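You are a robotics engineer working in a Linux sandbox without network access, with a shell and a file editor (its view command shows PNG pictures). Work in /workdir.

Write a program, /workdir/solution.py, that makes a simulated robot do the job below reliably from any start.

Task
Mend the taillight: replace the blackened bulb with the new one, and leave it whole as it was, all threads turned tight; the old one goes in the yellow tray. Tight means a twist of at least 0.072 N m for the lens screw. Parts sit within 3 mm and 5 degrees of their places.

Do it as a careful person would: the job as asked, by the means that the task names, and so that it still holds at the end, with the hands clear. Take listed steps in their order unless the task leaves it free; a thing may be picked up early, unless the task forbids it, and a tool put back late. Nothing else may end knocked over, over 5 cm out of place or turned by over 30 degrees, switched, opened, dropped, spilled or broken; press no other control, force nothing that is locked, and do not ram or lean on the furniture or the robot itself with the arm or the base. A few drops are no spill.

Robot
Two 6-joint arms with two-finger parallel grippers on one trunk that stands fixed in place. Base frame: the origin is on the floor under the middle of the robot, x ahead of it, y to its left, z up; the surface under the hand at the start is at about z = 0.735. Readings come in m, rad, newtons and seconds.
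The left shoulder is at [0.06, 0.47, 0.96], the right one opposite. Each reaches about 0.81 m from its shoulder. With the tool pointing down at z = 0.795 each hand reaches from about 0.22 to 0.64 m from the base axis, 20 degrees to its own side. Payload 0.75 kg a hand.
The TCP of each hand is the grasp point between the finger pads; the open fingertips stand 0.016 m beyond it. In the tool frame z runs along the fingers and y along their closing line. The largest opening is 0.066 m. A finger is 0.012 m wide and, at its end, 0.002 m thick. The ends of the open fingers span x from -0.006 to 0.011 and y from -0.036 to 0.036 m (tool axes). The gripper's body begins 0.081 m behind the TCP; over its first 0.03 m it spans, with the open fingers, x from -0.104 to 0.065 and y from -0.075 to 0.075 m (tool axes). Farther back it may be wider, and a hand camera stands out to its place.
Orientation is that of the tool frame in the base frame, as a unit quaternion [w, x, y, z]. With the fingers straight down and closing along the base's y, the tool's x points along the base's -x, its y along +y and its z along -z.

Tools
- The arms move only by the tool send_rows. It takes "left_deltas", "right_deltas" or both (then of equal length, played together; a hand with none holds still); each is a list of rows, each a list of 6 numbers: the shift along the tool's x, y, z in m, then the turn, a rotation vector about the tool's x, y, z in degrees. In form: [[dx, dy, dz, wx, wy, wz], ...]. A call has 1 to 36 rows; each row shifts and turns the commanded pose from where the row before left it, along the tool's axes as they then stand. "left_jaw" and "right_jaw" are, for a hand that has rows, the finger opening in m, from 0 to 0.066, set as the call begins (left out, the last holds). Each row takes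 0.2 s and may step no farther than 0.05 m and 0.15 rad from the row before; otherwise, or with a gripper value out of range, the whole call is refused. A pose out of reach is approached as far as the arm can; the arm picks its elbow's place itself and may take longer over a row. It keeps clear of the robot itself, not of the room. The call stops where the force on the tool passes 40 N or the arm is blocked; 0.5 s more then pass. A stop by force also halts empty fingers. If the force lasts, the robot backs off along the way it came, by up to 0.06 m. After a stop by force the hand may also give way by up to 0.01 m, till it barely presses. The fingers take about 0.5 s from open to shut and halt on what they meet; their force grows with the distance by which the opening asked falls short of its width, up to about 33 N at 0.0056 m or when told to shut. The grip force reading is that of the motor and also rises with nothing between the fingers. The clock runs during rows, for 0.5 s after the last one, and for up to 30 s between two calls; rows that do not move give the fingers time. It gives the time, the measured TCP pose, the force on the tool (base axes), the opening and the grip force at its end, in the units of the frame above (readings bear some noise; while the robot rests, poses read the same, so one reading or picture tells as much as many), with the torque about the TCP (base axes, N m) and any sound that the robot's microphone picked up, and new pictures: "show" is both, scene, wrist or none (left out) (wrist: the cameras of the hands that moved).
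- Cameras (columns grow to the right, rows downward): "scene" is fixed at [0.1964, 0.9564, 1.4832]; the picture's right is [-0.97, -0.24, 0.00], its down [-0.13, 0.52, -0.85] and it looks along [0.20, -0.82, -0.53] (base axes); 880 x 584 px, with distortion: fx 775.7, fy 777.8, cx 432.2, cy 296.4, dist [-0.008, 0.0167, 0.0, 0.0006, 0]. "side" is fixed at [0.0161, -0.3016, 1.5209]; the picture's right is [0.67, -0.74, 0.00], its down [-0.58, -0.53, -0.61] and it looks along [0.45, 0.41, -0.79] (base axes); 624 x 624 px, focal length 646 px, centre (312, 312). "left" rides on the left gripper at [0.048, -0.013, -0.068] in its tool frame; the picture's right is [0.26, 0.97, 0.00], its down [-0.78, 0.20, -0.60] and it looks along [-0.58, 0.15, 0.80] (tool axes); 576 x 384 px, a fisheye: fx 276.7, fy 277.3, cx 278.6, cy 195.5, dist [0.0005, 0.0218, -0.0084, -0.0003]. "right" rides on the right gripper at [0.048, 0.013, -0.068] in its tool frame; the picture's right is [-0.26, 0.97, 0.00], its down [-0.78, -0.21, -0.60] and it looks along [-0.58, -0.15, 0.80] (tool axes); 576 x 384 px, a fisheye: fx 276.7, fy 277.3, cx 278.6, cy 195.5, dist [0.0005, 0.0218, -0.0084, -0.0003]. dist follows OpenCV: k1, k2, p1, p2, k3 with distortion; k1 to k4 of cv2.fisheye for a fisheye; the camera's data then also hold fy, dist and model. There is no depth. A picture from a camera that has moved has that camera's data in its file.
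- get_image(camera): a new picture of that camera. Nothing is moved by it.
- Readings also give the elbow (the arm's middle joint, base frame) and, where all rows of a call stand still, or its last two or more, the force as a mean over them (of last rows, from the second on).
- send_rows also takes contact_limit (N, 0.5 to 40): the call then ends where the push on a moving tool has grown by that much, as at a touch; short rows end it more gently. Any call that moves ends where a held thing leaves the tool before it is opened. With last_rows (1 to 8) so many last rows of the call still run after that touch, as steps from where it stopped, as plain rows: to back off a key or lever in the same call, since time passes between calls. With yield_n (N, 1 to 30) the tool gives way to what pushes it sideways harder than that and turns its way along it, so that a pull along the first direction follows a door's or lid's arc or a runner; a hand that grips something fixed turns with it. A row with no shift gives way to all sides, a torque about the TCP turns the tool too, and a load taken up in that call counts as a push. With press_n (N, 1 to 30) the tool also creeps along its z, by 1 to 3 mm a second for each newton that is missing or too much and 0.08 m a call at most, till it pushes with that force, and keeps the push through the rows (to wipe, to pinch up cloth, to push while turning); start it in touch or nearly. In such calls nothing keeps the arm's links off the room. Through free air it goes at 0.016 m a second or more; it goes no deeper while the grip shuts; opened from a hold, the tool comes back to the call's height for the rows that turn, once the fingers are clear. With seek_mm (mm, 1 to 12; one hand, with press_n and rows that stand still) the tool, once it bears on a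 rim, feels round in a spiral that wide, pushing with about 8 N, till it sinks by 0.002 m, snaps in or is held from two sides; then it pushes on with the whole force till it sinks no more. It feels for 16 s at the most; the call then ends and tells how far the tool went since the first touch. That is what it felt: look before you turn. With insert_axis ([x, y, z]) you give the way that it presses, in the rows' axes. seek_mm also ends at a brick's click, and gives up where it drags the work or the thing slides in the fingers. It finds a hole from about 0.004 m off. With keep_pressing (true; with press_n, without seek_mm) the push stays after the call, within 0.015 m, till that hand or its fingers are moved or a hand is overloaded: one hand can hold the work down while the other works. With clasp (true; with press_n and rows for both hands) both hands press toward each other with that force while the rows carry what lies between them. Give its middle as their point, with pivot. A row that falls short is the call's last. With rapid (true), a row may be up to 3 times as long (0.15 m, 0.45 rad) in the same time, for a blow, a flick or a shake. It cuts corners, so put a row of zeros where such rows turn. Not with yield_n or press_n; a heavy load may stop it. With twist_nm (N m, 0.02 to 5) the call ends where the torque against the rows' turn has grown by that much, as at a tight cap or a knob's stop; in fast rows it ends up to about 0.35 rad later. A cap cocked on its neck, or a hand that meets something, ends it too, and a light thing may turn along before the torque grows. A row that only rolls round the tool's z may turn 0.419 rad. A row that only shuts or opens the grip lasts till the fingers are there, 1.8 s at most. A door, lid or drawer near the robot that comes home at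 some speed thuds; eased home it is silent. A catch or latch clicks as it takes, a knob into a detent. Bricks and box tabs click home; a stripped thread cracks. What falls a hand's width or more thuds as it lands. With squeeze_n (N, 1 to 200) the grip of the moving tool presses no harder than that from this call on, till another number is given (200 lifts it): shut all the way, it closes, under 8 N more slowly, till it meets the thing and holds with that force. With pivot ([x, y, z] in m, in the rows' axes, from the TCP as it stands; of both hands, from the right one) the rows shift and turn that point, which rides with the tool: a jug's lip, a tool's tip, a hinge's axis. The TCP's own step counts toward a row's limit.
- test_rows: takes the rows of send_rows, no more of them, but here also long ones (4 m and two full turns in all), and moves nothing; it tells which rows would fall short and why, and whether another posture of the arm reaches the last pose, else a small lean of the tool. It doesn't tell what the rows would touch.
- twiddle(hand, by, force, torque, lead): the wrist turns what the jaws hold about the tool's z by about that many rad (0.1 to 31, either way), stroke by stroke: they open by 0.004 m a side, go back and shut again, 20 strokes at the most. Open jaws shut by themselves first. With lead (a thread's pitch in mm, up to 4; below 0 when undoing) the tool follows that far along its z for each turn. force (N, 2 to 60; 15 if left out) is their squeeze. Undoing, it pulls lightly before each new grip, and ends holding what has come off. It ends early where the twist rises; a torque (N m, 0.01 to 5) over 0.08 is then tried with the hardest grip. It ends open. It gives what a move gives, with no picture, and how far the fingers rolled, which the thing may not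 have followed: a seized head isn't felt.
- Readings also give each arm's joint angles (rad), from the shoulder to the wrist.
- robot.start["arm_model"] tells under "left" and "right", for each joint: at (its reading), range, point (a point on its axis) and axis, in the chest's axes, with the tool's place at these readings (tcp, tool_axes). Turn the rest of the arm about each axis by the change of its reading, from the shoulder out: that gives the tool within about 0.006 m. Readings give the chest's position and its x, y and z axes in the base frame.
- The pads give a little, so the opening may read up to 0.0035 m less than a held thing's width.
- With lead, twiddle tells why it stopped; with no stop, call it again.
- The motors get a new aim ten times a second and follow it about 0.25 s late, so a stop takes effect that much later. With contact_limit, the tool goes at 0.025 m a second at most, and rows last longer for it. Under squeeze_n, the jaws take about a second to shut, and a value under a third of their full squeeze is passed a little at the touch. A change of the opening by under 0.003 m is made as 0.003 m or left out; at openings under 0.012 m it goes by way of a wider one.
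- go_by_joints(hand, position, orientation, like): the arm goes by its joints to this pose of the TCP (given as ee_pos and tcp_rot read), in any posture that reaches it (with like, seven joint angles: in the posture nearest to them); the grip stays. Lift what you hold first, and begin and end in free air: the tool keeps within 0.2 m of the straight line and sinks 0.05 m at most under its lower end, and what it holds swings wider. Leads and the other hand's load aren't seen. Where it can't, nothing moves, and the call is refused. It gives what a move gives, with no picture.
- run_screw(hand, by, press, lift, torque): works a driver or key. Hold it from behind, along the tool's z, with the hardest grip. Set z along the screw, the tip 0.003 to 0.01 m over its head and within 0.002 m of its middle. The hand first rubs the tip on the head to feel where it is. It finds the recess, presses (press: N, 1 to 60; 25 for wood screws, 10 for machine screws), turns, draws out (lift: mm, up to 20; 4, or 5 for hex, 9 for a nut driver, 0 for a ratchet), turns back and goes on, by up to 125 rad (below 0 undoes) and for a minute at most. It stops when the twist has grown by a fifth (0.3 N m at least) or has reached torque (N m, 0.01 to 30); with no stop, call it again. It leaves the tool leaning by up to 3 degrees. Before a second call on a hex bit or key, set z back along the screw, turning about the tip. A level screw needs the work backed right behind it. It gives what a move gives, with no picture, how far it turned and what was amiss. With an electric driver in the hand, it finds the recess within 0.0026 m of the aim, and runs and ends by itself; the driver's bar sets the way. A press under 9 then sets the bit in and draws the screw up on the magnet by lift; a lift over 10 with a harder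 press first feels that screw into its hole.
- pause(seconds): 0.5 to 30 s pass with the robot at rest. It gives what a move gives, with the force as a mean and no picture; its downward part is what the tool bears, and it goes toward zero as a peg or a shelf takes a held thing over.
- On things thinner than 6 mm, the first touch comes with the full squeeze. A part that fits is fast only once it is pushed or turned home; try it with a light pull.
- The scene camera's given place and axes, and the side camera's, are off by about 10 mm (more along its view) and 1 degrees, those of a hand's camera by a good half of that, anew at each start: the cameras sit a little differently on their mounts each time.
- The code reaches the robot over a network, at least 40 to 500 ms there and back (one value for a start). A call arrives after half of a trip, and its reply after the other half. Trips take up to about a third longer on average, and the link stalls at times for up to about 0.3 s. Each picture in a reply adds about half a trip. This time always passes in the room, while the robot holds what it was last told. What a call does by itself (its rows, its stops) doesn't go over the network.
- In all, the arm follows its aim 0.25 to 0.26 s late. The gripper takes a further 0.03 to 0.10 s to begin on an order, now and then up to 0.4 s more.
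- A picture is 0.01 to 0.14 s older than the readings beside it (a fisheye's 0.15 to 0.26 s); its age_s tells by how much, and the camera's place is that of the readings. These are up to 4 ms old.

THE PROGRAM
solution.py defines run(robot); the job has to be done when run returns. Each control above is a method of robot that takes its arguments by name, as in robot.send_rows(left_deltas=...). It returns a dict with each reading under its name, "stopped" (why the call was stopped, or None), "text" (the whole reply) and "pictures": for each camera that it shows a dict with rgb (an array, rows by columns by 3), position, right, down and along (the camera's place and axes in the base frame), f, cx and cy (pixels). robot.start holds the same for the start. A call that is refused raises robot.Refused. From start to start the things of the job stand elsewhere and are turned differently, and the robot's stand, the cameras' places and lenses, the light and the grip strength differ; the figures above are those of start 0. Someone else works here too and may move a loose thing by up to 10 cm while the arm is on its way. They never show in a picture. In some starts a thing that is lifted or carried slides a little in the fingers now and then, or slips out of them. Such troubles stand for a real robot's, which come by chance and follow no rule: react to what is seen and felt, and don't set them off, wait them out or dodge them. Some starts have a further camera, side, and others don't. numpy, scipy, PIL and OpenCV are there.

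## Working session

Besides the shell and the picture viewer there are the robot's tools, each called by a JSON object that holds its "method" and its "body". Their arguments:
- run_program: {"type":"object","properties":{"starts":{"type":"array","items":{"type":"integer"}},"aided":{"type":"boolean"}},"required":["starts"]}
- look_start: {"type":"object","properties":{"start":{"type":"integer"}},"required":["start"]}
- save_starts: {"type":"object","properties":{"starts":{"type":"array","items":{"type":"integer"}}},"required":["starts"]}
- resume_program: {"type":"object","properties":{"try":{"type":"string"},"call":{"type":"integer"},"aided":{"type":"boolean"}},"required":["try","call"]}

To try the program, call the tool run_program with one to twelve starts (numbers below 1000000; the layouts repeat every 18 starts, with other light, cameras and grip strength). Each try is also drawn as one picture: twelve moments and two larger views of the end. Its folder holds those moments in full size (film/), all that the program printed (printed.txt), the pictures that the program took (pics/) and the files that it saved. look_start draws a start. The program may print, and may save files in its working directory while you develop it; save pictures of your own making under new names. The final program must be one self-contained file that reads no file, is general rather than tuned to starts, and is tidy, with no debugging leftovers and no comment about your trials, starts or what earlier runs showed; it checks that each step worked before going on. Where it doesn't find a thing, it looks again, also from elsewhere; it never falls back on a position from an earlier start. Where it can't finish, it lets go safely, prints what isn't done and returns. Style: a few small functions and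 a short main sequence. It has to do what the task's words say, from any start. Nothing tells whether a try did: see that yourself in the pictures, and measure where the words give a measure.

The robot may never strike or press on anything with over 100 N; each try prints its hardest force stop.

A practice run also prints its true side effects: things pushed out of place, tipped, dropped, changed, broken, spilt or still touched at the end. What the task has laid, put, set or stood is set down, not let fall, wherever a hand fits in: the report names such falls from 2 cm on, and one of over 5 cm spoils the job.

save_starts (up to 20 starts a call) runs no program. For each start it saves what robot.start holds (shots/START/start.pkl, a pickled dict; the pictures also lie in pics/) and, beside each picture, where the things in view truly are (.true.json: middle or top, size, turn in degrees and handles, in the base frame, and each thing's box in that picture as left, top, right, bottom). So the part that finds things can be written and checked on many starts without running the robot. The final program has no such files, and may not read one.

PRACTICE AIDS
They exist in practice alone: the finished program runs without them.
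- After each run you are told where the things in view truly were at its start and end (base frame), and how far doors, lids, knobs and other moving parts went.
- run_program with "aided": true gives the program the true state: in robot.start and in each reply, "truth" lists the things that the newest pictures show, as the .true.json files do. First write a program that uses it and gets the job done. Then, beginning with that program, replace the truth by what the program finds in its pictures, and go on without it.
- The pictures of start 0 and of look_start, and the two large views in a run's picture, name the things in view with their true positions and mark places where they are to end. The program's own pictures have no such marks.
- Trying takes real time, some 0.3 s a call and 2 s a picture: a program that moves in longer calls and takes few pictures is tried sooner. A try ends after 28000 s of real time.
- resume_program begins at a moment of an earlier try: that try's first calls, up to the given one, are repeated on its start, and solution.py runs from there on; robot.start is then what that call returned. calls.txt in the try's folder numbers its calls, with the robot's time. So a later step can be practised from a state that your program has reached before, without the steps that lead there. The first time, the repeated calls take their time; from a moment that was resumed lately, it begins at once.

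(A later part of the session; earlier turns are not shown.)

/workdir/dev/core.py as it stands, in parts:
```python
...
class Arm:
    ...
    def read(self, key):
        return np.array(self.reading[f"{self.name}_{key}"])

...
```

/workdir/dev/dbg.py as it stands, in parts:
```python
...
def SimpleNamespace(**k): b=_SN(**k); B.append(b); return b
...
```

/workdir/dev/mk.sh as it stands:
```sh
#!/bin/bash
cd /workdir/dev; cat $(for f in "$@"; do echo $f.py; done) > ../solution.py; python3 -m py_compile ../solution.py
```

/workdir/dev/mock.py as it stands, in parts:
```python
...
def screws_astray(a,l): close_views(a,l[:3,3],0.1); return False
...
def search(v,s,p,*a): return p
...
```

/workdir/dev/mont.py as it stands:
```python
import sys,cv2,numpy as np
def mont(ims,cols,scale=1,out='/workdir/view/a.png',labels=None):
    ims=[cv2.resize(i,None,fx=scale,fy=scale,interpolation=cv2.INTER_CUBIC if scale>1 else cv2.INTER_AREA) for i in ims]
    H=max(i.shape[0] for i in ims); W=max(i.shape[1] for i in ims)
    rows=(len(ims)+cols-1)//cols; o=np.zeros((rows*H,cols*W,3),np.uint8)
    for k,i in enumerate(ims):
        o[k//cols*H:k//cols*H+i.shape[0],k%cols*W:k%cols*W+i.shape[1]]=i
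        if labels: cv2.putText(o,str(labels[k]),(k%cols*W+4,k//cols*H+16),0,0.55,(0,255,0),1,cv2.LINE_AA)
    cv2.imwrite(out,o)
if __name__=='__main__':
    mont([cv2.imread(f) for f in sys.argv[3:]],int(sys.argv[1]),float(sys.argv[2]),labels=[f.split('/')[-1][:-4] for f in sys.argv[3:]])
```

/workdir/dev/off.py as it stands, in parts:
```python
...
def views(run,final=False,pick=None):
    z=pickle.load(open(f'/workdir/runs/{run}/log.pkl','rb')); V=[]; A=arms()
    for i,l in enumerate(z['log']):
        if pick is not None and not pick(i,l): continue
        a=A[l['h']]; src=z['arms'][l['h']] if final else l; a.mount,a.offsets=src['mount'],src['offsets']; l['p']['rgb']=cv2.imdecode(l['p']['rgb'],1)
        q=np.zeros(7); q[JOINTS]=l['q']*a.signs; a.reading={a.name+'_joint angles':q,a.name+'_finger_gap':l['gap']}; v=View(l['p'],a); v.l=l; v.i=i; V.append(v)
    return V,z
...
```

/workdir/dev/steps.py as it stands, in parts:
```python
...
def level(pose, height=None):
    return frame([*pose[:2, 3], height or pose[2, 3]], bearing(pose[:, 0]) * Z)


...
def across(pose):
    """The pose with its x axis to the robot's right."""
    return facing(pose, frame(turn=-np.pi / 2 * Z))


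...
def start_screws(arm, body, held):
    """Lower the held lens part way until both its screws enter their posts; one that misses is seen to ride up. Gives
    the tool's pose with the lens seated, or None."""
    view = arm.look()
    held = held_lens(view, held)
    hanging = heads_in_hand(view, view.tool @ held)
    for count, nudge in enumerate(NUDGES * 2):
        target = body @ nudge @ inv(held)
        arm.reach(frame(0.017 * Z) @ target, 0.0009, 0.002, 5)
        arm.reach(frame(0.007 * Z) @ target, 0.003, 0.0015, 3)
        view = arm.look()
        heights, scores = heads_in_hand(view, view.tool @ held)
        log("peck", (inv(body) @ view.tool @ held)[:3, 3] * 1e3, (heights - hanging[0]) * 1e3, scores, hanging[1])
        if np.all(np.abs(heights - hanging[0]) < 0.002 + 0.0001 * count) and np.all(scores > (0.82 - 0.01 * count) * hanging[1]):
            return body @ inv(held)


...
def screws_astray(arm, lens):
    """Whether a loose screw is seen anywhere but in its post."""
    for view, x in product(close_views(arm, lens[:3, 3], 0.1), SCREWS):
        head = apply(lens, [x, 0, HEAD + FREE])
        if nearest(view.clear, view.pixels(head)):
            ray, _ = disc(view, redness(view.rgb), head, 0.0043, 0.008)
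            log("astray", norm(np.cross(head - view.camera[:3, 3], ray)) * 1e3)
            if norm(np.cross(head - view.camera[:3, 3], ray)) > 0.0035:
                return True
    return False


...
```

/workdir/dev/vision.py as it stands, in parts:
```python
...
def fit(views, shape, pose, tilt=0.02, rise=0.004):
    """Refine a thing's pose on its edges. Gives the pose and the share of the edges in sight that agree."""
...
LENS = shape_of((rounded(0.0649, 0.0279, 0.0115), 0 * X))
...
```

```bash
cd /workdir/dev; cat > u1.py <<'E'
from off import *
import time
VERBOSE=False
for run in('060_start118','060_start123'):
    V,z=views(run,pick=lambda i,l:i>70)
    print(run,[(v.i,v.l['h'][0],v.l['tag'][:2]) for v in V if 'close_views' not in v.l['tag'] and 'find_head' not in v.l['tag'] and 'vantages' not in v.l['tag']])
E
python3 u1.py | cut -c1-3500; cat t18.py; ls -t *.py | head -12
```

```text
060_start118 [(78, 'l', ['last_look', 'probes']), (79, 'l', ['last_look', 'take_lens']), (80, 'l', ['held_lens', 'probes']), (81, 'l', ['probes', '<lambda>']), (82, 'l', ['probes', '<lambda>']), (83, 'l', ['probes', '<lambda>']), (84, 'l', ['probes', '<lambda>']), (85, 'l', ['probes', '<lambda>']), (86, 'l', ['probes', '<lambda>']), (87, 'l', ['probes', '<lambda>']), (96, 'r', ['last_look', 'take_lens']), (97, 'l', ['last_look', 'take_lens']), (104, 'l', ['last_look', 'probes'])]
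060_start123 [(71, 'r', ['last_look', 'take_lens']), (72, 'l', ['last_look', 'take_lens']), (79, 'l', ['last_look', 'probes']), (80, 'l', ['last_look', 'take_lens']), (81, 'l', ['held_lens', 'probes']), (82, 'l', ['probes', '<lambda>']), (83, 'l', ['probes', '<lambda>']), (84, 'l', ['probes', '<lambda>']), (85, 'l', ['probes', '<lambda>']), (86, 'l', ['probes', '<lambda>']), (87, 'l', ['probes', '<lambda>']), (88, 'l', ['probes', '<lambda>']), (97, 'r', ['last_look', 'take_lens']), (98, 'l', ['last_look', 'take_lens']), (105, 'l', ['last_look', 'probes']), (106, 'l', ['last_look', 'take_lens']), (107, 'l', ['held_lens', 'probes']), (108, 'l', ['probes', '<lambda>']), (109, 'l', ['probes', '<lambda>']), (110, 'l', ['probes', '<lambda>']), (111, 'l', ['probes', '<lambda>']), (112, 'l', ['probes', '<lambda>']), (113, 'l', ['probes', '<lambda>']), (114, 'l', ['probes', '<lambda>'])]
def tr(a,*names):
    t=a.reading.get('truth') or []; return sorted({(x['name'][-4:],*[round(c*1e3) for c in x['centre']],int(x['tilt']))+((int(x['yaw']),) if 'screw' not in x['name'] else ()) for x in t if any(n in x['name'] for n in names)})
def probes(bench,offs,tilt):
    left=alone(bench,bench.arms[0])
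    lens=across(measure_lens(left,bench.lens)); bench.light,_=measure_body(left,bench.light); body=across(bench.light)
    grasp=lens_grasp(left,lens,body,least=tilt); body=last_look(left,BODY,body,grasp); print('body',body[:3,3],tr(left,'body'))
    held=take_lens(left,lens,grasp); pass_over(left,body@inv(held),OVER); held=held_lens(left,held); LOG[-1]['held']=held; LOG[-1]['ref']=1; print('ref',tr(left,'lens'))
    for o in offs:
        seated=body@frame([o[0]/1e3,o[1]/1e3,0])@inv(held)
        left.reach(frame(0.017*Z)@seated,0.0008,0.0015,6); e0=inv(body)@left.pose()@held
        left.move(frame(0.007*Z)@seated); left.look(); LOG[-1]['held']=held; e=inv(body)@left.pose()@held
        print('probe',o,(e0[:3,3]*1e3).round(1),(e[:3,3]*1e3).round(1),np.degrees(rotvec(e)).round(1),tr(left,'lens','body'))
    left.sway(left.loaded(4,left.joints(seated)+left.sag),30); left.look(); print('swayed',((left.pose()-seated)[:3,3]*1e3).round(1),tr(left,'lens','body'))
    left.press(4); release(left); bench.lens=level(left.pose()@held,TOP); bench.lens=measure_lens(left,bench.lens); print('end',tr(left,'lens','body'))
    bench.light=facing(level(bench.lens,TOP),bench.light)
JOB=JOB[:2]+[('p1',lambda b:probes(b,[(0,0),(1.5,0),(-1.5,0),(0,1.5),(0,-1.5),(0,0)],0.3)),('off',take_off_lens),
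  ('p2',lambda b:probes(b,[(0,0),(3,0),(-3,0),(0,3),(0,-3),(0,0)],0.4))]
u1.py
mock.py
q.py
vision.py
steps.py
core.py
t19.py
dbg.py
t18.py
off.py
steps_v8.py
clean_v8.py
```

```bash
cd /workdir/dev; cat > u1.py <<'E'
from off import *
import time
VERBOSE=False
for run,a,b in(('060_start118',80,87),('060_start123',81,87),('060_start123',107,113)):
    V,z=views(run,pick=lambda i,l:a<=i<=b+6)
    seq=[v for v in V if v.i<=b]; held=seq[0].l['held']
    it=iter(seq)
    arm=types.SimpleNamespace(look=lambda:next(it),reach=lambda *a:None)
    t=time.time()
    body=across(seq[0].l['light'])
    print(run,start_screws(arm,body,held) is not None,time.time()-t)
    cv=[v for v in V if 'close_views' in v.l['tag']][:2]
    if len(cv)==2:
        close_views=lambda *a:cv
        lens,share=fit(cv,LENS,search(cv[0],LENS,level(body),0.012,0.07),rise=0.006); print(share,lens[:3,3],screws_astray(None,lens))
E
python3 u1.py; grep -E "probe|ref|swayed|end" ../runs/060_start118/printed.txt ../runs/060_start123/printed.txt | grep -v "==" | cut -c1-260
```

```text
in hand 0.8387096774193549 [-0.4315 -0.0048  0.164 ] [ 0.0158  0.0648 -0.    ]
peck [ 0.6401 -1.3918  6.2533] [0.1667 2.8293] [0.75   0.3417] [0.7499 0.3972]
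peck [ 1.3989 -1.2943  6.4871] [-0.2812  0.8549] [0.75   0.3287] [0.7499 0.3972]
060_start118 True 0.529346227645874
../runs/060_start118/printed.txt:ref [('crew', 289, 2, 848, 0), ('crew', 291, 93, 849, 0), ('lens', 290, 47, 835, 0, 88)]
../runs/060_start118/printed.txt:probe (0, 0) [-0.   1.  17.4] [ 0.1 -1.3  5.8] [-0.1  0.   0.2] [('body', 297, 47, 767, 0, 88), ('crew', 289, 2, 794, 4), ('crew', 291, 93, 794, 4), ('lens', 289, 48, 780, 0, 88)]
../runs/060_start118/printed.txt:probe (1.5, 0) [ 1.2 -0.7 16.2] [ 0.9 -1.2  6. ] [-0.2  0.1 -0.1] [('body', 297, 47, 767, 0, 88), ('crew', 289, 1, 795, 0), ('crew', 291, 93, 795, 2), ('lens', 290, 47, 781, 0, 88)]
../runs/060_start118/printed.txt:probe (-1.5, 0) [-1.3 -0.2 16. ] [-1.3 -0.8  8.7] [ 0.1  0.  -0.1] [('body', 297, 47, 767, 0, 88), ('crew', 289, 2, 797, 4), ('crew', 291, 94, 797, 3), ('lens', 290, 49, 783, 0, 88)]
../runs/060_start118/printed.txt:probe (0, 1.5) [-0.   1.8 17.2] [-0.6  1.   6.8] [-0.1  0.1  0. ] [('body', 297, 47, 767, 0, 88), ('crew', 289, 2, 801, 10), ('crew', 293, 93, 795, 3), ('lens', 292, 48, 781, 0, 88)]
../runs/060_start118/printed.txt:probe (0, -1.5) [ 0.7 -1.7 18.1] [ 1.4 -1.5  7.8] [ 0.1 -0.2 -0. ] [('body', 297, 47, 767, 0, 88), ('crew', 288, 1, 796, 3), ('crew', 291, 93, 795, 2), ('lens', 290, 47, 782, 0, 88)]
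../runs/060_start118/printed.txt:probe (0, 0) [ 0.5  0.7 17.4] [-1.5 -0.1  7.4] [-0.   0.1  0.1] [('body', 297, 47, 767, 0, 88), ('crew', 289, 2, 796, 4), ('crew', 292, 94, 796, 5), ('lens', 290, 49, 782, 0, 88)]
../runs/060_start118/printed.txt:swayed [-0.1 -0.2  5. ] [('body', 294, 44, 767, 0, 85), ('crew', 290, 2, 793, 5), ('crew', 292, 93, 794, 16), ('lens', 290, 48, 779, 0, 88)]
../runs/060_start118/printed.txt:end [('body', 294, 44, 767, 0, 85), ('crew', 290, 2, 793, 6), ('crew', 292, 93, 794, 15), ('lens', 290, 48, 779, 0, 88)]
../runs/060_start123/printed.txt:ref [('crew', 329, -89, 844, 1), ('crew', 331, 3, 845, 1), ('lens', 330, -43, 831, 1, 89)]
../runs/060_start123/printed.txt:probe (0, 0) [ 0.2  0.9 17. ] [ 0.2 -0.6  6. ] [-0.   0.1  0.1] [('body', 337, -45, 767, 0, 89), ('crew', 331, -91, 800, 13), ('crew', 332, 1, 800, 12), ('lens', 330, -45, 780, 0, 89)]
../runs/060_start123/printed.txt:probe (1.5, 0) [ 1.1 -0.5 17. ] [ 1.5  0.1 11. ] [ 0.3 -0.4 -0. ] [('body', 337, -45, 767, 0, 89), ('crew', 330, -92, 801, 6), ('crew', 332, 0, 801, 7), ('lens', 330, -47, 785, 0, 89)]
../runs/060_start123/printed.txt:probe (-1.5, 0) [-1.9 -0.5 17.7] [-0.3  0.7 12.3] [ 0.2 -0.5  0.1] [('body', 337, -45, 767, 0, 89), ('crew', 330, -90, 799, 0), ('crew', 331, 1, 799, 0), ('lens', 331, -45, 786, 0, 89)]
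../runs/060_start123/printed.txt:probe (0, 1.5) [ 0.   1.4 17. ] [1.4 2.1 9.9] [ 0.2 -0.3  0.2] [('body', 337, -45, 767, 0, 89), ('crew', 331, -92, 798, 8), ('crew', 332, -1, 801, 4), ('lens', 333, -47, 784, 0, 90)]
../runs/060_start123/printed.txt:probe (0, -1.5) [-0.2 -1.7 17. ] [ 1.1 -0.2 10.9] [ 0.3 -0.4 -0.2] [('body', 337, -45, 767, 0, 89), ('crew', 329, -93, 801, 7), ('crew', 330, -1, 801, 6), ('lens', 330, -47, 785, 1, 89)]
../runs/060_start123/printed.txt:probe (0, 0) [-0.5 -0.2 16.2] [-0.   1.1 10.8] [ 0.3 -0.3 -0.3] [('body', 337, -45, 767, 0, 89), ('crew', 331, -91, 801, 9), ('crew', 332, 1, 801, 9), ('lens', 332, -46, 785, 0, 89)]
../runs/060_start123/printed.txt:swayed [ 0.4 -0.2  5.4] [('body', 335, -46, 767, 0, 91), ('crew', 329, -92, 792, 1), ('crew', 343, 1, 800, 55), ('lens', 331, -45, 779, 1, 89)]
../runs/060_start123/printed.txt:end [('body', 335, -46, 767, 0, 91), ('crew', 329, -92, 792, 0), ('crew', 336, 3, 800, 71), ('lens', 329, -46, 777, 7, 91)]
../runs/060_start123/printed.txt:ref [('crew', 326, 1, 858, 68), ('crew', 329, -91, 848, 1), ('lens', 328, -45, 835, 1, 91)]
../runs/060_start123/printed.txt:probe (0, 0) [-0.5 -0.2 16.6] [-0.9 -1.   5.2] [-0.2  0.2 -0.1] [('body', 336, -46, 767, 0, 91), ('crew', 327, 4, 803, 68), ('crew', 330, -89, 801, 4), ('lens', 328, -42, 780, 1, 91)]
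../runs/060_start123/printed.txt:probe (3, 0) [ 3.4  0.1 16.9] [3.7 0.  9.5] [ 0.1 -0.1 -0.3] [('body', 336, -46, 767, 0, 91), ('crew', 327, 0, 808, 82), ('crew', 331, -92, 801, 10), ('lens', 329, -46, 784, 1, 91)]
../runs/060_start123/printed.txt:probe (-3, 0) [-2.5 -0.2 17.3] [-2.7  1.6 11.3] [ 0.2 -0.1  0.3] [('body', 336, -46, 767, 0, 91), ('crew', 328, 6, 810, 82), ('crew', 332, -87, 801, 0), ('lens', 330, -40, 785, 1, 92)]
../runs/060_start123/printed.txt:probe (0, 3) [ 0.5  3.7 18.9] [0.9 3.7 7.5] [-0.  -0.3  0.1] [('body', 336, -46, 767, 0, 91), ('crew', 330, 2, 807, 82), ('crew', 335, -89, 801, 0), ('lens', 333, -44, 782, 1, 92)]
../runs/060_start123/printed.txt:probe (0, -3) [ 0.6 -3.5 16.9] [ 0.9 -2.8 11. ] [ 0.2 -0.4 -0.1] [('body', 336, -46, 767, 0, 91), ('crew', 324, 3, 809, 82), ('crew', 327, -90, 801, 1), ('lens', 326, -44, 785, 1, 91)]
../runs/060_start123/printed.txt:probe (0, 0) [ 0.1  0.2 18.1] [ 1.1 -0.1  8.1] [-0.  -0.4 -0. ] [('body', 336, -46, 767, 0, 91), ('crew', 327, 2, 807, 82), ('crew', 331, -91, 797, 5), ('lens', 329, -44, 782, 1, 91)]
../runs/060_start123/printed.txt:swayed [-1.2  1.5 -0.8] [('body', 335, -41, 767, 0, 91), ('crew', 326, 4, 802, 83), ('crew', 329, -87, 792, 0), ('lens', 329, -41, 775, 2, 91)]
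../runs/060_start123/printed.txt:end [('body', 335, -41, 767, 0, 91), ('crew', 326, 5, 798, 83), ('crew', 329, -87, 792, 0), ('lens', 328, -41, 773, 0, 91)]Traceback (most recent call last):
  File "/workdir/dev/u1.py", line 15, in <module>
    lens,share=fit(cv,LENS,search(cv[0],LENS,level(body),0.012,0.07),rise=0.006); print(share,lens[:3,3],screws_astray(None,lens))
                                                                                                         ~~~~~~~~~~~~~^^^^^^^^^^^
  File "<string>", line 442, in screws_astray
  File "<string>", line 137, in close_views
AttributeError: 'NoneType' object has no attribute 'grip'
```

```bash
cd /workdir/dev; sed -i 's/close_views=lambda \*a:cv/import off; off.close_views=lambda *a:cv/' u1.py; python3 u1.py; cat q.py | head -40
```

```text
in hand 0.8387096774193549 [-0.4315 -0.0048  0.164 ] [ 0.0158  0.0648 -0.    ]
peck [ 0.6401 -1.3918  6.2533] [0.1667 2.8293] [0.75   0.3417] [0.7499 0.3972]
peck [ 1.3989 -1.2943  6.4871] [-0.2812  0.8549] [0.75   0.3287] [0.7499 0.3972]
060_start118 True 0.5378210544586182
astray 1.3147786847739968
astray 1.2982014221178984
astray 3.11647049600065
astray 3.5623235083562186
0.675 [0.2934 0.0474 0.8003] True
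in hand 1.0 [0.0036 0.0008 0.0026] [ 0.0013 -0.0042 -0.0028]
peck [ 0.509  -1.1238  5.539 ] [ 2.9212 -2.5434] [0.426  0.3754] [0.75  0.578]
peck [ 1.843  -0.4418 10.5838] [1.1328 3.8186] [0.75  0.368] [0.75  0.578]
peck [-0.0223  0.181  11.8974] [-0.7398 -0.4118] [0.75   0.5656] [0.75  0.578]
060_start123 True 0.47969651222229004
astray 3.2251209917723376
astray 0.46285095386832414
astray 2.562161472666643
astray 1.9882184864327972
0.6470588235294118 [ 0.3285 -0.0461  0.7958] False
in hand 0.8852459016393442 [ 0.1251  0.0077 -0.0724] [-0.0289 -0.0116 -0.0006]
peck [-0.8679 -1.89    5.0719] [ 0.25   -0.6099] [0.3678 0.3792] [0.3676 0.4178]
060_start123 True 0.4583899974822998
astray 10.749023509318402
0.8807947019867549 [ 0.3295 -0.0422  0.7939] True
from off import *
for run in('058_start9','058_start14','058_start16','058_start17','060_start118','060_start123'):
    V,z=views(run,pick=lambda i,l:l['tag'][2:5]==['close_views','measure_lens','put_on_lens'] or l['tag'][2:5]==['close_views','measure_lens','probes'] or ('measure_lens' in l['tag'] and ('put_on_lens' in l['tag'] or 'probes' in l['tag']) and 'take_off_lens' not in l['tag'] and 'close_views' in l['tag']))
    for a,b in zip(V[::2],V[1::2]):
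        t=[x for x in a.l['truth'] if 'red tail' in x['name']]
        if not t or t[0]['centre'][2]<0.765: continue
        g=across(a.l['light']); lens,share=fit([a,b],LENS,search(a,LENS,g,0.012,0.07),rise=0.006); out=[]
        for v,x in product((a,b),SCREWS):
            head=apply(lens,[x,0,HEAD+FREE])
            out.append('%.1f'%(norm(np.cross(head-v.camera[:3,3],disc(v,redness(v.rgb),head,0.0043,0.008)[0]))*1e3) if nearest(v.clear,v.pixels(head)) else '-')
        print(run,a.i,'%.2f'%share,out,[(x['centre'],x['tilt']) for x in a.l['truth'] if 'screw' in x['name'] and 'lens' in x['name']])
```

```bash
cd /workdir/dev; python3 - <<'E'
s=open('steps.py').read()
s=s.replace("""        if np.all(np.abs(heights - hanging[0]) < 0.002 + 0.0001 * count) and np.all(scores > (0.82 - 0.01 * count) * hanging[1]):
            return body @ inv(held)
""","""        hang = (np.abs(heights - hanging[0]) < 0.002 + 0.0001 * count) & (scores > (0.82 - 0.01 * count) * hanging[1])
        if hang.all() and view.tool[2, 3] < target[2, 3] + 0.0095:
            return body @ inv(held)
""")
s=s.replace("ray)) > 0.0035:","ray)) > 0.0028:")
open('steps.py','w').write(s)
E
python3 mock.py 0 5 9 | cut -c1-200; ./mk.sh core vision steps dbg; cp steps.py steps_v9.py
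```

```text
0 1819 [] 124.0 78
[]
5 1844 [] -157.0 105
[]
9 1854 [] -88.0 78
[]
```

{"method": "run_program", "body": {"starts": [122,124,125,126,127,128,129,130,131,132,133,134]}}

```text
start 122: the program ran to its end; ended at 2344 s after 1089 calls; force stops 1, the hardest at 40 N; side effects: none; picture: runs/062_start122/film.png
truly, at the start (base frame, m): taillight body middle [0.322, 0.07, 0.767], turned -133.0 degrees; red tail lens middle [0.327, 0.066, 0.773], turned -133.0 degrees; new bulb middle [0.445, -0.13, 0.754], turned 13.0 degrees; lens screw middle [0.359, 0.099, 0.787], turned -133.0 degrees; lens screw middle [0.295, 0.032, 0.787], turned -133.0 degrees; yellow tray top [0.442, 0.22, 0.749], turned -89.0 degrees; orange cross screwdriver middle [0.298, -0.122, 0.76], turned -89.0 degrees; taillight parts board middle [0.385, 0.019, 0.746], turned -89.0 degrees; yellow tray middle [0.442, 0.22, 0.76], turned -89.0 degrees; taillight leaflet middle [0.699, -0.006, 0.868], turned -74.0 degrees
truly, at the end (base frame, m): taillight body middle [0.322, 0.07, 0.767], turned -133.0 degrees; red tail lens middle [0.327, 0.066, 0.773], turned -133.0 degrees; new bulb middle [0.326, 0.066, 0.773], turned 47.0 degrees; lens screw middle [0.358, 0.099, 0.787], turned -148.0 degrees; lens screw middle [0.295, 0.032, 0.787], turned -155.0 degrees; blackened bulb middle [0.425, 0.228, 0.759], turned 143.0 degrees; yellow tray top [0.442, 0.22, 0.749], turned -89.0 degrees; yellow tray middle [0.442, 0.22, 0.76], turned -89.0 degrees; orange cross screwdriver middle [0.298, -0.122, 0.76], turned -89.0 degrees; yellow patch lead middle [0.514, -0.465, 0.737]
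3 [-0.3881  0.1887 -0.5012] [-0.0863 -0.1213 -0.0155]
peck [-0.4308 -0.2109  6.0844] [-0.1682  0.3636] [0.4033 0.5446] [0.4207 0.5458]
seated [ 0.2229  0.3898 -0.4669]
lens left 0.8543 [0.3373 0.0695 0.794 ] -77.8149 [0.6128 0.7208]
astray 0.1168
astray 0.07
astray 0.3047
astray 0.3824
== tighten_screw 1321.8
lens right 0.7285 [0.3374 0.0695 0.7935] 103.6213 [ 0.4423 -1.269 ]
pre right 0.9091 [-0.1194  0.9567 -1.5647] -0.6154
take right 0.0552
head [ 0.1067 -1.274   2.7781] 0.1907 [0.5847 0.6666 0.4807] 
.......t<120,106>t<80,86>t<0,86>t<60,106>t<70,106>t<0,106>t<10,66>t<70,106>!<50,0>head [ 4.1615 -1.3941 -1.3998] 0.2759 [0.5271 0.6599 0.525 ] 
.<120,108> .<20,88> t<80,128> .<90,138> .<110,108> t<140,138> .<130,158> .<140,138> S7:<-30,0> head [-1.9307  2.8564 -1.6391] 0.1884 [0.6046 0.7258 0.4707] 
.<190,162> .<110,162> S4:<-20,0> .<110,242> .<120,312> S8:<30,0> .<30,92> head [ 0.1547  2.0437 -0.4347] 0.4403 [0.5518 0.6999 0.4815] 
.<90,138> .<0,68> S54:<-40,0> == carry 1724.0
lens left 0.8355 [0.3391 0.076  0.7936] 101.0716 [0.3075 0.6471]
pre left 0.7353 [0.0401 1.5203 0.2439] 0.6616
take left 0.0553
carry: the left arm stopped: stopped in row 6 (left hand): the held thing left the tool; the commanded pose is now the measured one
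== carry 1764.1
lens left 0.7632 [0.3391 0.0778 0.7932] 102.5255 [0.5165 0.4517]
pre left 0.6866 [-1.2482  1.5329 -0.023 ] 0.667
take left 0.0553
set [-0.4986  1.0004 -1.2129] 0.0553
lens left 0.6779 [0.3367 0.0745 0.7933] -79.2491 [-0.0325  1.2352]
== tighten_screw 1824.3
lens right 0.7059 [0.3367 0.0742 0.7924] -78.3441 [-0.199   0.0277]
pre right 0.875 [-0.138   0.4022 -1.4881] -0.0138
take right 0.0551
head [ 1.1286 -1.0136  4.3543] 0.4784 [0.5637 0.6715 0.4823] 
............t<110,111>t<20,91>t<100,181>t<150,151>S79:<-50,0>head [-2.2982  0.9256 -0.6274] 0.0703 [0.6273 0.7542 0.4109] 
.<130,178> .<130,198> t<110,178> .<110,108> .<110,108> S2:<-40,0> .<70,178> !<10,0> head [-5.3271  4.5505 -0.4646] 0.1099 [0.6463 0.7406 0.3969] 
.<100,137> .<40,117> t<130,167> .<90,117> .<100,117> S7:<-30,0> .<110,287> .<10,147> S13:<-30,0> head [-0.8209  2.0225 -1.3026] 0.1969 [0.6033 0.7003 0.4579] 
.<130,138> .<20,108> t<140,138> .<130,208> .<180,198> S9:<-50,0> .<170,248> .<140,208> S20:<0,0> == carry 2279.8
lens left 0.7895 [0.329  0.0843 0.7935] -79.9849 [0.0746 0.1722]
pre left 1.0 [-0.1892 -1.0561  0.5441] -0.0574
take left 0.0553
set [-0.4046 -0.7945  0.4607] 0.0553
lens left 0.7534 [0.3277 0.0635 0.7939] -133.0244 [ 0.2468 -0.1971]

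start 124: the program ran to its end; ended at 1604 s after 863 calls; force stops 0; side effects: none; picture: runs/062_start124/film.png
truly, at the start (base frame, m): taillight body middle [0.328, 0.012, 0.767], turned -88.0 degrees; red tail lens middle [0.334, 0.013, 0.773], turned -88.0 degrees; new bulb middle [0.489, -0.167, 0.754], turned 31.0 degrees; lens screw middle [0.332, 0.058, 0.787], turned -88.0 degrees; lens screw middle [0.336, -0.033, 0.787], turned -88.0 degrees; yellow tray top [0.425, 0.113, 0.749], turned -86.0 degrees; yellow tray middle [0.425, 0.113, 0.76], turned -86.0 degrees; orange cross screwdriver middle [0.3, -0.237, 0.76], turned -86.0 degrees; taillight parts board middle [0.379, -0.091, 0.746], turned -86.0 degrees
truly, at the end (base frame, m): taillight body middle [0.345, 0.011, 0.767], turned 109.0 degrees; red tail lens middle [0.324, 0.289, 0.756], turned 96.0 degrees; new bulb middle [0.339, 0.009, 0.773], turned 139.0 degrees; lens screw middle [0.3, 0.285, 0.781], turned 18.0 degrees; lens screw middle [0.319, 0.334, 0.77], turned 132.0 degrees; blackened bulb middle [0.41, 0.126, 0.759], turned 139.0 degrees; yellow tray top [0.425, 0.113, 0.749], turned -86.0 degrees; orange cross screwdriver middle [0.3, -0.237, 0.76], turned -86.0 degrees; yellow tray middle [0.425, 0.113, 0.76], turned -86.0 degrees; taillight parts board middle [0.38, -0.091, 0.746], turned -86.0 degrees; orange work shirt middle [0.589, 0.445, 0.781], its own corners (two of the hem, then the upper outer ends) [[0.549, 0.485, 0.737], [0.483, 0.411, 0.737], [0.605, 0.385, 0.736], [0.513, 0.552, 0.736]], the middle of its top edge [0.59, 0.447, 0.737], 12% lying open; yellow patch lead middle [0.514, -0.565, 0.737]
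355  2.4814  3.4925] 2.2824
take left 0.0551
  pinned FL [-0.6 -0.9 -0.7] FR [-0.4 -0.2 -1.7] zR 783.4 0.0618 []
  0 [21.3624 -0.2458] FL [ 3.7 -3.3 -6.2] FR [-0.2 -0.1 -1.2] zR 783.2 0.0618 []
  up FL [ 0.4 -0.5 -0.7] FR [-0.2 -0.1 -1.2] zR 783.2 0.0618 []
set [ 3.1772  2.1316 -0.6146] 0.0551
lens left 0.9673 [0.3227 0.3006 0.7758] -90.4838 [ 0.1495 -0.412 ]
body left 0.7958 [0.3262 0.0269 0.7937] 96.0391 [0.3642 0.1142]
lens left 0.9803 [0.3229 0.3004 0.7757] -90.6148 [ 0.0106 -0.1717]
pre left 0.9429 [ 0.2356 -0.708   0.3269] -0.0675
take left 0.0554
in hand 0.9474 [-0.1079  0.2117  0.1411] [-0.1739 -0.0188 -0.2245]
peck [0.1834 0.4328 5.5343] [1.6753 2.7921] [0.2398 0.2806] [0.7006 0.5899]
peck [0.8039 0.8855 6.8228] [1.713  3.2759] [0.2397 0.2715] [0.7006 0.5899]
peck [-0.6417 -0.6725  9.2652] [1.3659 1.0554] [0.2395 0.2718] [0.7006 0.5899]
peck [-0.2081  0.091   8.2929] [1.5595 1.032 ] [0.2358 0.2737] [0.7006 0.5899]
peck [-1.4471 -1.4618  6.4211] [1.563  3.1812] [0.2418 0.2753] [0.7006 0.5899]
peck [2.091  0.5976 6.9085] [1.3807 1.8464] [0.2372 0.27  ] [0.7006 0.5899]
peck [-0.257   0.3983  6.7667] [1.8894 1.7888] [0.2378 0.2768] [0.7006 0.5899]
peck [-0.116   0.5091  7.3012] [1.503  1.0102] [0.2383 0.2709] [0.7006 0.5899]
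peck [ 1.0847 -0.108   8.0973] [1.8399 2.3676] [0.2348 0.2748] [0.7006 0.5899]
peck [-1.2467 -0.0582  8.4774] [1.4779 1.3235] [0.2347 0.2695] [0.7006 0.5899]
peck [ 1.5889 -0.0747  7.3474] [1.0562 0.5249] [0.2363 0.2796] [0.7006 0.5899]
peck [-2.091  -0.0303  7.6789] [1.1505 0.3861] [0.2331 0.2758] [0.7006 0.5899]
peck [-0.4792  1.0951  7.5381] [1.6221 1.3621] [0.2315 0.2715] [0.7006 0.5899]
peck [ 0.7608 -0.5164  9.279 ] [1.5152 0.8582] [0.23   0.2743] [0.7006 0.5899]
peck [0.2322 0.687  7.338 ] [0.9854 1.2107] [0.231  0.2729] [0.7006 0.5899]
peck [-1.2248 -1.719   7.9415] [1.2497 1.0153] [0.2289 0.2718] [0.7006 0.5899]
peck [-1.5428 -0.186   6.1786] [0.8476 1.3566] [0.2373 0.2735] [0.7006 0.5899]
peck [1.8004 0.2372 6.6365] [0.386 0.793] [0.2357 0.2726] [0.7006 0.5899]
set [ 1.238  -0.0253 -0.5418] 0.0581
put_on_lens: the screws do not find their posts
== put_on_lens 1511.7
body left 0.1509 [0.341  0.0183 0.8025] -79.4898 [-0.244   0.6022]
body left 0.5067 [0.3434 0.0075 0.7954] 109.1194 [ 1.0374 -0.1723]
lens left 0.4238 [0.3207 0.2961 0.7871] -89.0165 [ 5.905  11.3584]
put_on_lens: the lens is not to be seen
Stopped: put_on_lens failed 3 times. Not done: put the lens on; tighten the screws; set the taillight back in its place

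start 125: the program ran to its end; ended at 1705 s after 919 calls; force stops 0; side effects: none; picture: runs/062_start125/film.png
truly, at the start (base frame, m): taillight body middle [0.482, -0.084, 0.767], turned -84.0 degrees; red tail lens middle [0.489, -0.083, 0.773], turned -84.0 degrees; new bulb middle [0.467, -0.23, 0.754], turned 58.0 degrees; lens screw middle [0.484, -0.037, 0.787], turned -84.0 degrees; lens screw middle [0.494, -0.129, 0.787], turned -84.0 degrees; yellow tray top [0.49, 0.074, 0.749], turned -90.0 degrees; orange cross screwdriver middle [0.338, -0.265, 0.76], turned -90.0 degrees; taillight parts board middle [0.429, -0.125, 0.746], turned -90.0 degrees; yellow tray middle [0.49, 0.074, 0.76], turned -90.0 degrees
truly, at the end (base frame, m): taillight body middle [0.482, -0.083, 0.767], turned -83.0 degrees; red tail lens middle [0.488, -0.082, 0.773], turned -84.0 degrees; new bulb middle [0.488, -0.082, 0.773], turned 66.0 degrees; lens screw middle [0.483, -0.036, 0.787], turned -94.0 degrees; lens screw middle [0.494, -0.128, 0.787], turned -126.0 degrees; blackened bulb middle [0.47, 0.086, 0.759], turned 139.0 degrees; yellow tray top [0.491, 0.073, 0.749], turned -91.0 degrees; orange cross screwdriver middle [0.337, -0.265, 0.76], turned -91.0 degrees; taillight parts board middle [0.428, -0.126, 0.746], turned -91.0 degrees
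51 -0.22    0.6599] [-3.1 -4.5  4.4]
[ 862.0 heard: snap ]
push 8 [-1.3 -0.4 13.8] [367.9435  12.1944 789.8551]
  let go 867.4 est [ 0.6 -1.2 56.5] F [-1.4 -0.1 -1. ] 0.0374 None None
body right 0.8164 [0.3672 0.0255 0.7943] 91.8615 [0.139  0.0494]
socket [-0.0152 -0.0825]
== press_bulb 875.0
== put_on_lens 875.0
body left 0.8459 [0.3668 0.0259 0.7943] 90.3626 [0.3116 0.2684]
lens left 0.8963 [0.3143 0.2875 0.7762] -89.9771 [-0.3361 -0.7943]
pre left 0.9583 [-0.7129  1.2867 -0.261 ] -0.3847
take left 0.0553
in hand 0.9839 [-0.595   0.1804 -1.005 ] [-0.1488  0.0022  0.2513]
peck [-1.6449 -0.1078  5.8572] [-0.485   0.7516] [0.75   0.5747] [0.75   0.5812]
seated [-0.8154  0.7646 -0.3412]
lens left 0.8323 [0.3664 0.027  0.7941] -89.3497 [-0.1041  0.8394]
astray 0.4104
astray 0.9025
astray 0.785
astray 0.837
== tighten_screw 952.1
lens right 0.7949 [0.3666 0.0262 0.7944] 92.2305 [-0.1418  0.0382]
pre right 0.9773 [ 0.2339 -0.1439 -0.6404] -0.5021
take right 0.0553
head [0.0742 0.2029 3.8827] 0.3942 [0.5634 0.676  0.3728] 
..........t<100,97>t<80,77>t<70,107>t<20,97>S73:<-80,0>head [-0.8967  0.1785 -1.1008] 0.5615 [0.58   0.692  0.3806] 
.<80,104> .<120,154> S28:<-30,0> .<110,174> .<140,194> t<80,154> .<120,244> .<110,214> S28:<-70,0> head [-0.4539  2.4816  0.3703] 0.3755 [0.554  0.7031 0.3896] 
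.<130,130> .<130,130> S40:<-80,0> .<100,230> .<90,230> S35:<-70,0> .<60,210> .<110,230> t<80,160> == carry 1270.3
lens left 0.7727 [0.3644 0.0331 0.7945] 90.2842 [ 0.6671 -1.5094]
pre left 0.8082 [0.0843 0.8532 0.0172] -0.4336
take left 0.0553
set [ 0.5915 -0.1555 -0.0071] 0.0553
lens left 0.7548 [0.3658 0.0251 0.7941] -89.4 [ 1.4469 -0.5437]
== tighten_screw 1334.5
lens right 0.8397 [0.3671 0.0247 0.794 ] -88.3559 [0.6059 0.2019]
pre right 0.9659 [-0.7333 -0.2194 -1.1708] -0.2833
take right 0.0551
head [0.0935 1.2102 4.3148] 0.4464 [0.5554 0.6914 0.3566] 
...........t<30,80>t<60,120>t<40,80>S147:<-110,0>head [-2.8648  0.0594 -0.3008] 0.1778 [0.6355 0.7455 0.3327] 
.<160,134> .<150,134> S4:<-70,0> .<120,234> .<90,154> t<170,174> .<120,204> .<130,224> S9:<-60,0> head [-1.5883  1.4707 -0.8173] 0.2191 [0.573  0.7087 0.3652] 
.<140,165> .<110,185> S8:<-70,0> .<120,285> .<140,265> S16:<-70,0> .<130,305> .<110,285> S7:<-10,0> == carry 1646.6
lens right 0.7219 [0.3645 0.0311 0.7952] -87.9267 [ 1.356  -0.0035]
pre right 0.9861 [ 0.2134 -0.3771 -1.248 ] 0.0034
take right 0.0553
set [0.8655 0.2978 0.5495] 0.0553
lens right 0.8323 [ 0.4909 -0.0855  0.7945] -83.6019 [0.0155 0.1481]

start 126: the program ran to its end; ended at 1779 s after 971 calls; force stops 0; side effects: none; picture: runs/062_start126/film.png
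truly, at the start (base frame, m): taillight body middle [0.442, -0.035, 0.767], turned -112.0 degrees; red tail lens middle [0.448, -0.037, 0.773], turned -112.0 degrees; new bulb middle [0.343, -0.149, 0.754], turned 124.0 degrees; lens screw middle [0.465, 0.005, 0.787], turned -112.0 degrees; lens screw middle [0.431, -0.08, 0.787], turned -112.0 degrees; yellow tray top [0.442, 0.173, 0.749], turned -90.0 degrees; orange cross screwdriver middle [0.29, -0.166, 0.76], turned -90.0 degrees; yellow tray middle [0.442, 0.173, 0.76], turned -90.0 degrees; taillight parts board middle [0.381, -0.027, 0.746], turned -90.0 degrees; taillight leaflet middle [0.706, -0.094, 0.868], turned -107.0 degrees
truly, at the end (base frame, m): taillight body middle [0.44, -0.036, 0.767], turned -112.0 degrees; red tail lens middle [0.446, -0.038, 0.773], turned -111.0 degrees; new bulb middle [0.446, -0.038, 0.773], turned 67.0 degrees; lens screw middle [0.463, 0.005, 0.787], turned -171.0 degrees; lens screw middle [0.429, -0.081, 0.787], turned 156.0 degrees; blackened bulb middle [0.426, 0.18, 0.759], turned 155.0 degrees; yellow tray top [0.443, 0.173, 0.749], turned -90.0 degrees; orange cross screwdriver middle [0.29, -0.166, 0.76], turned -90.0 degrees; yellow tray middle [0.443, 0.173, 0.76], turned -90.0 degrees; yellow patch lead middle [0.514, -0.515, 0.737]; orange work shirt middle [0.589, 0.495, 0.781], its own corners (two of the hem, then the upper outer ends) [[0.549, 0.535, 0.737], [0.483, 0.46, 0.737], [0.605, 0.435, 0.736], [0.513, 0.601, 0.736]], the middle of its top edge [0.59, 0.497, 0.737], 12% lying open
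8.9 heard: snap ]
push 14 [ 0.6  2.3 21.6] [343.8287  17.3106 786.819 ]
  let go 934.8 est [ 0.3 -0.8 58. ] F [ 3.2  3.2 -1.3] 0.0377 None None
body right 0.7641 [0.3444 0.0213 0.795 ] 91.3291 [0.4785 0.0778]
socket [-0.0123 -0.0604]
== press_bulb 942.4
== put_on_lens 942.4
body left 0.7857 [0.3448 0.0217 0.7936] 89.9301 [0.2753 0.1401]
lens left 0.9634 [0.3117 0.3521 0.7756] -90.4113 [0.4492 0.1531]
pre left 0.9167 [0.1603 0.1882 0.1758] -0.104
take left 0.0553
in hand 0.9833 [0.3706 0.2021 0.108 ] [-0.3961 -0.4204  0.1862]
peck [-0.7729 -0.2075  6.9409] [0.7387 0.3202] [0.75   0.5586] [0.75   0.5753]
seated [-0.6761  1.6221 -1.132 ]
lens left 0.7727 [0.3441 0.0247 0.7938] -89.9286 [0.5521 1.6092]
astray 1.4601
astray 1.82
astray 1.5758
astray 1.1389
== tighten_screw 1025.4
lens right 0.9091 [0.3444 0.0223 0.7947] 91.4817 [ 0.5421 -0.3645]
pre right 0.8523 [-1.1625  1.3189 -0.8503] -0.2476
take right 0.0552
head [ 1.9986 -0.2132  2.9719] 0.1421 [0.6    0.5404 0.4965] 
.......t<60,54>t<30,34>t<10,34>t<20,84>t<60,84>t<-20,54>t<20,64>t<140,174>S62:<-70,0>head [-1.2992  0.0022 -0.8717] 0.2909 [0.6759 0.6544 0.4372] 
.<110,130> .<110,130> S37:<-90,0> .<90,210> .<90,250> t<150,230> .<130,210> .<340,400> t<130,180> head [-0.0913  1.7759 -1.6655] 0.1291 [0.62   0.636  0.4768] 
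.<110,180> .<150,160> S8:<-80,0> .<100,250> .<120,220> S54:<-30,0> .<110,220> .<180,230> t<50,150> == carry 1346.7
lens left 0.9188 [0.3396 0.0291 0.7936] 88.8227 [0.2149 0.0228]
pre left 0.8378 [-0.2294  2.6878 -0.5423] 0.4533
take left 0.0553
set [-0.3552  0.9375 -0.167 ] 0.0553
lens left 0.8258 [0.347  0.0308 0.7936] -89.9874 [0.861 0.717]
== tighten_screw 1404.7
lens right 0.7792 [0.3465 0.0297 0.7935] -88.6977 [-0.1593 -0.2449]
pre right 0.8523 [-0.2505  1.2446 -1.1554] -0.016
take right 0.0552
head [ 0.3615 -0.3211  3.596 ] 0.1134 [0.624  0.5918 0.493 ] 
.........t<20,84>t<0,-5>t<40,14>t<60,84>t<0,34>t<60,124>S72:<-60,0>head [-2.0234  0.5632 -0.9022] 0.1186 [0.6638 0.6535 0.4294] 
.<110,160> .<110,110> S45:<-90,0> .<20,230> .<-10,140> t<50,180> .<60,230> .<40,160> t<60,210> head [-1.114   1.6672 -1.0205] 0.2808 [0.6413 0.624  0.4622] 
.<70,76> .<100,196> S29:<-130,0> .<110,306> .<90,316> S56:<-50,0> .<120,236> .<100,186> t<70,116> == carry 1727.7
lens right 0.6987 [0.3421 0.0359 0.795 ] -88.7492 [0.1975 0.258 ]
pre right 0.971 [-0.674  -0.2721 -0.7761] -0.014
take right 0.0553
set [-1.0686 -0.7868  0.9043] 0.0553
lens right 0.7244 [ 0.4476 -0.0394  0.7932] -111.3038 [-0.9377 -0.7759]

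start 127: the program ran to its end; ended at 1871 s after 936 calls; force stops 0; side effects: none; picture: runs/062_start127/film.png
truly, at the start (base frame, m): taillight body middle [0.406, 0.06, 0.767], turned -76.0 degrees; red tail lens middle [0.413, 0.061, 0.773], turned -76.0 degrees; new bulb middle [0.348, -0.147, 0.754], turned 75.0 degrees; lens screw middle [0.402, 0.106, 0.787], turned -76.0 degrees; lens screw middle [0.423, 0.017, 0.787], turned -76.0 degrees; yellow tray top [0.425, 0.221, 0.749], turned -90.0 degrees; orange cross screwdriver middle [0.272, -0.118, 0.76], turned -90.0 degrees; taillight parts board middle [0.364, 0.022, 0.746], turned -90.0 degrees; yellow tray middle [0.425, 0.221, 0.76], turned -90.0 degrees; orange work shirt middle [0.589, 0.495, 0.781], its own corners (two of the hem, then the upper outer ends) [[0.549, 0.535, 0.737], [0.483, 0.46, 0.737], [0.605, 0.435, 0.736], [0.513, 0.601, 0.736]], the middle of its top edge [0.59, 0.497, 0.737], 12% lying open; taillight leaflet middle [0.719, 0.061, 0.868], turned -101.0 degrees
truly, at the end (base frame, m): taillight body middle [0.407, 0.061, 0.767], turned -77.0 degrees; red tail lens middle [0.413, 0.062, 0.773], turned -76.0 degrees; new bulb middle [0.413, 0.062, 0.773], turned 103.0 degrees; lens screw middle [0.403, 0.107, 0.787], turned -168.0 degrees; lens screw middle [0.424, 0.018, 0.787], turned -147.0 degrees; blackened bulb middle [0.409, 0.229, 0.759], turned 144.0 degrees; yellow tray top [0.425, 0.22, 0.749], turned -90.0 degrees; yellow tray middle [0.425, 0.22, 0.76], turned -90.0 degrees; orange cross screwdriver middle [0.272, -0.119, 0.76], turned -90.0 degrees; yellow patch lead middle [0.514, -0.515, 0.737]; orange work shirt middle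 [0.589, 0.495, 0.781], its own corners (two of the hem, then the upper outer ends) [[0.549, 0.535, 0.737], [0.483, 0.46, 0.737], [0.605, 0.435, 0.736], [0.513, 0.601, 0.736]], the middle of its top edge [0.59, 0.497, 0.737], 12% lying open
2 heard: snap ]
push 11 [ 2.   1.8 16.7] [351.9213  44.7549 785.6652]
  let go 960.2 est [ 1.4 -3.  60. ] F [ 3.5  2.1 -1.8] 0.0377 None None
body right 0.6923 [0.3511 0.0506 0.7941] 101.1677 [-0.0632  0.0321]
socket [-0.0447 -0.0868]
== press_bulb 971.2
== put_on_lens 971.2
body left 0.8497 [0.3516 0.0506 0.7947] 100.4584 [-0.1777 -0.0857]
lens left 0.8797 [0.3496 0.4051 0.778 ] -90.082 [0.1659 0.0527]
pre left 0.8611 [-0.1519 -0.2386 -0.0064] 0.0474
take left 0.0552
in hand 1.0 [ 0.6189  0.1711 -0.3864] [-0.1626  0.3782 -0.0451]
peck [-1.2636 -0.1712  6.1919] [-0.5899  0.02  ] [0.75   0.5402] [0.75   0.5669]
seated [-0.6445  1.1528  0.0255]
lens left 0.7673 [0.3507 0.0519 0.7944] -79.5694 [-0.1435  0.6957]
astray 0.7994
astray 1.455
astray 0.8707
astray 1.0023
== tighten_screw 1058.6
lens right 0.7184 [0.3507 0.0511 0.7942] 101.1662 [-1.1319 -0.553 ]
pre right 0.8068 [ 0.0818 -0.0555 -0.2395] -0.7905
take right 0.0552
head [0.5794 0.4247 4.4782] 0.1999 [0.5158 0.652  0.3896] 
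............t<40,111>t<100,141>S115:<-30,0>head [-0.0386  2.1946  0.5014] 0.1146 [0.5771 0.6979 0.4159] 
.<80,133> .<100,103> S44:<-60,0> .<150,253> .<140,253> S8:<-70,0> .<40,243> .<80,243> S19:<-70,0> head [-0.2921  1.5704 -0.1938] 0.2824 [0.5874 0.6947 0.4129] 
.<30,120> .<70,80> S23:<-110,0> .<90,310> .<60,320> t<90,340> .<-10,250> .<110,320> S6:<-90,0> == carry 1387.5
lens left 0.8535 [0.3496 0.0572 0.7951] 98.3215 [ 0.1273 -0.1637]
pre left 0.7123 [-1.1155 -0.0922 -0.3258] 0.4185
take left 0.0552
set [-0.3074 -0.3588  0.2423] 0.0552
lens left 0.761 [0.3459 0.0539 0.7941] -79.0928 [-0.3882  0.7507]
== tighten_screw 1452.5
lens right 0.7874 [0.3456 0.0523 0.7934] -77.9375 [-0.4483 -1.6756]
pre right 0.8864 [ 0.5304  1.0004 -0.003 ] -0.9033
take right 0.0552
head [ 0.0672 -0.2028  4.146 ] 0.3461 [0.5198 0.6832 0.3795] 
...........S85:<-70,0>head [-0.2184  1.4388  1.088 ] 0.079 [0.5719 0.6564 0.3971] 
..t<-30,35>S62:<-50,0>head [-0.7775  1.1839  0.3097] 0.1633 [0.5867 0.724  0.3777] 
.<100,111> .<90,71> S51:<-110,0> .<110,301> .<70,211> S3:<-60,0> .<80,201> .<130,281> S2:<-100,0> head [0.0608 1.4067 0.331 ] 0.1499 [0.5708 0.6835 0.3838] 
.<120,83> .<70,63> S42:<-130,0> .<80,223> .<150,293> S4:<-130,0> .<120,273> .<90,203> S5:<-50,0> == carry 1813.3
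lens left 0.6815 [0.3449 0.0607 0.794 ] -80.4035 [-0.687   0.6579]
pre left 0.9865 [-0.3086 -1.3843  1.2076] 0.0237
take left 0.0552
set [ 0.6434 -0.1185  1.0666] 0.0552
lens left 0.8182 [0.4159 0.0666 0.7945] -74.987 [-0.1664  0.6532]

start 128: the program ran to its end; ended at 1828 s after 1025 calls; force stops 0; side effects: none; picture: runs/062_start128/film.png
truly, at the start (base frame, m): taillight body middle [0.388, 0.045, 0.767], turned -93.0 degrees; red tail lens middle [0.394, 0.045, 0.773], turned -93.0 degrees; new bulb middle [0.412, -0.094, 0.754], turned 89.0 degrees; lens screw middle [0.397, 0.091, 0.787], turned -93.0 degrees; lens screw middle [0.392, -0.001, 0.787], turned -93.0 degrees; yellow tray top [0.395, 0.22, 0.749], turned -90.0 degrees; yellow tray middle [0.395, 0.22, 0.76], turned -90.0 degrees; orange cross screwdriver middle [0.245, -0.12, 0.76], turned -90.0 degrees; taillight parts board middle [0.335, 0.02, 0.746], turned -90.0 degrees; taillight leaflet middle [0.679, 0.027, 0.868], turned -78.0 degrees; orange work shirt middle [0.539, 0.545, 0.781], its own corners (two of the hem, then the upper outer ends) [[0.499, 0.585, 0.737], [0.433, 0.51, 0.737], [0.555, 0.485, 0.736], [0.463, 0.651, 0.736]], the middle of its top edge [0.54, 0.547, 0.737], 12% lying open
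truly, at the end (base frame, m): taillight body middle [0.389, 0.045, 0.767], turned -93.0 degrees; red tail lens middle [0.395, 0.045, 0.773], turned -93.0 degrees; new bulb middle [0.395, 0.045, 0.773], turned 45.0 degrees; lens screw middle [0.398, 0.091, 0.787], turned 157.0 degrees; lens screw middle [0.392, -0.001, 0.787], turned -154.0 degrees; blackened bulb middle [0.384, 0.229, 0.759], turned 160.0 degrees; yellow tray top [0.396, 0.221, 0.749], turned -90.0 degrees; yellow tray middle [0.396, 0.221, 0.76], turned -90.0 degrees; yellow patch lead middle [0.464, -0.465, 0.737]; orange cross screwdriver middle [0.247, -0.12, 0.76], turned -90.0 degrees; red patch lead middle [0.464, -0.595, 0.737]; orange work shirt middle [0.539, 0.545, 0.781], its own corners (two of the hem, then the upper outer ends) [[0.499, 0.585, 0.737], [0.433, 0.51, 0.737], [0.555, 0.485, 0.736], [0.463, 0.651, 0.736]], the middle of its top edge [0.54, 0.547, 0.737], 12% lying open; yellow plug middle [0.559, -0.429, 0.741], turned -90.0 degrees; yellow plug middle [0.559, -0.501, 0.741], turned -90.0 degrees
6 [0.3101 0.0704 0.7934] 89.4907 [-0.5643 -0.272 ]
socket [-0.0183 -0.059 ]
== press_bulb 946.2
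== put_on_lens 946.2
body left 0.8506 [0.3086 0.0695 0.7939] 89.0136 [0.0452 0.3308]
lens left 0.956 [0.3305 0.3973 0.7772] -89.7867 [0.3942 0.2376]
pre left 0.9143 [-0.2313 -0.0987 -0.1196] -0.048
take left 0.0554
in hand 0.9828 [-0.6038 -0.0473 -0.0376] [0.4212 0.2451 0.1827]
peck [-1.3091 -0.9103  6.0916] [-0.4762 -0.2161] [0.6005 0.5351] [0.615  0.5847]
seated [-1.0906  2.1218 -0.3129]
lens left 0.5817 [0.3075 0.0739 0.7939] -90.7194 [-1.2022  2.7356]
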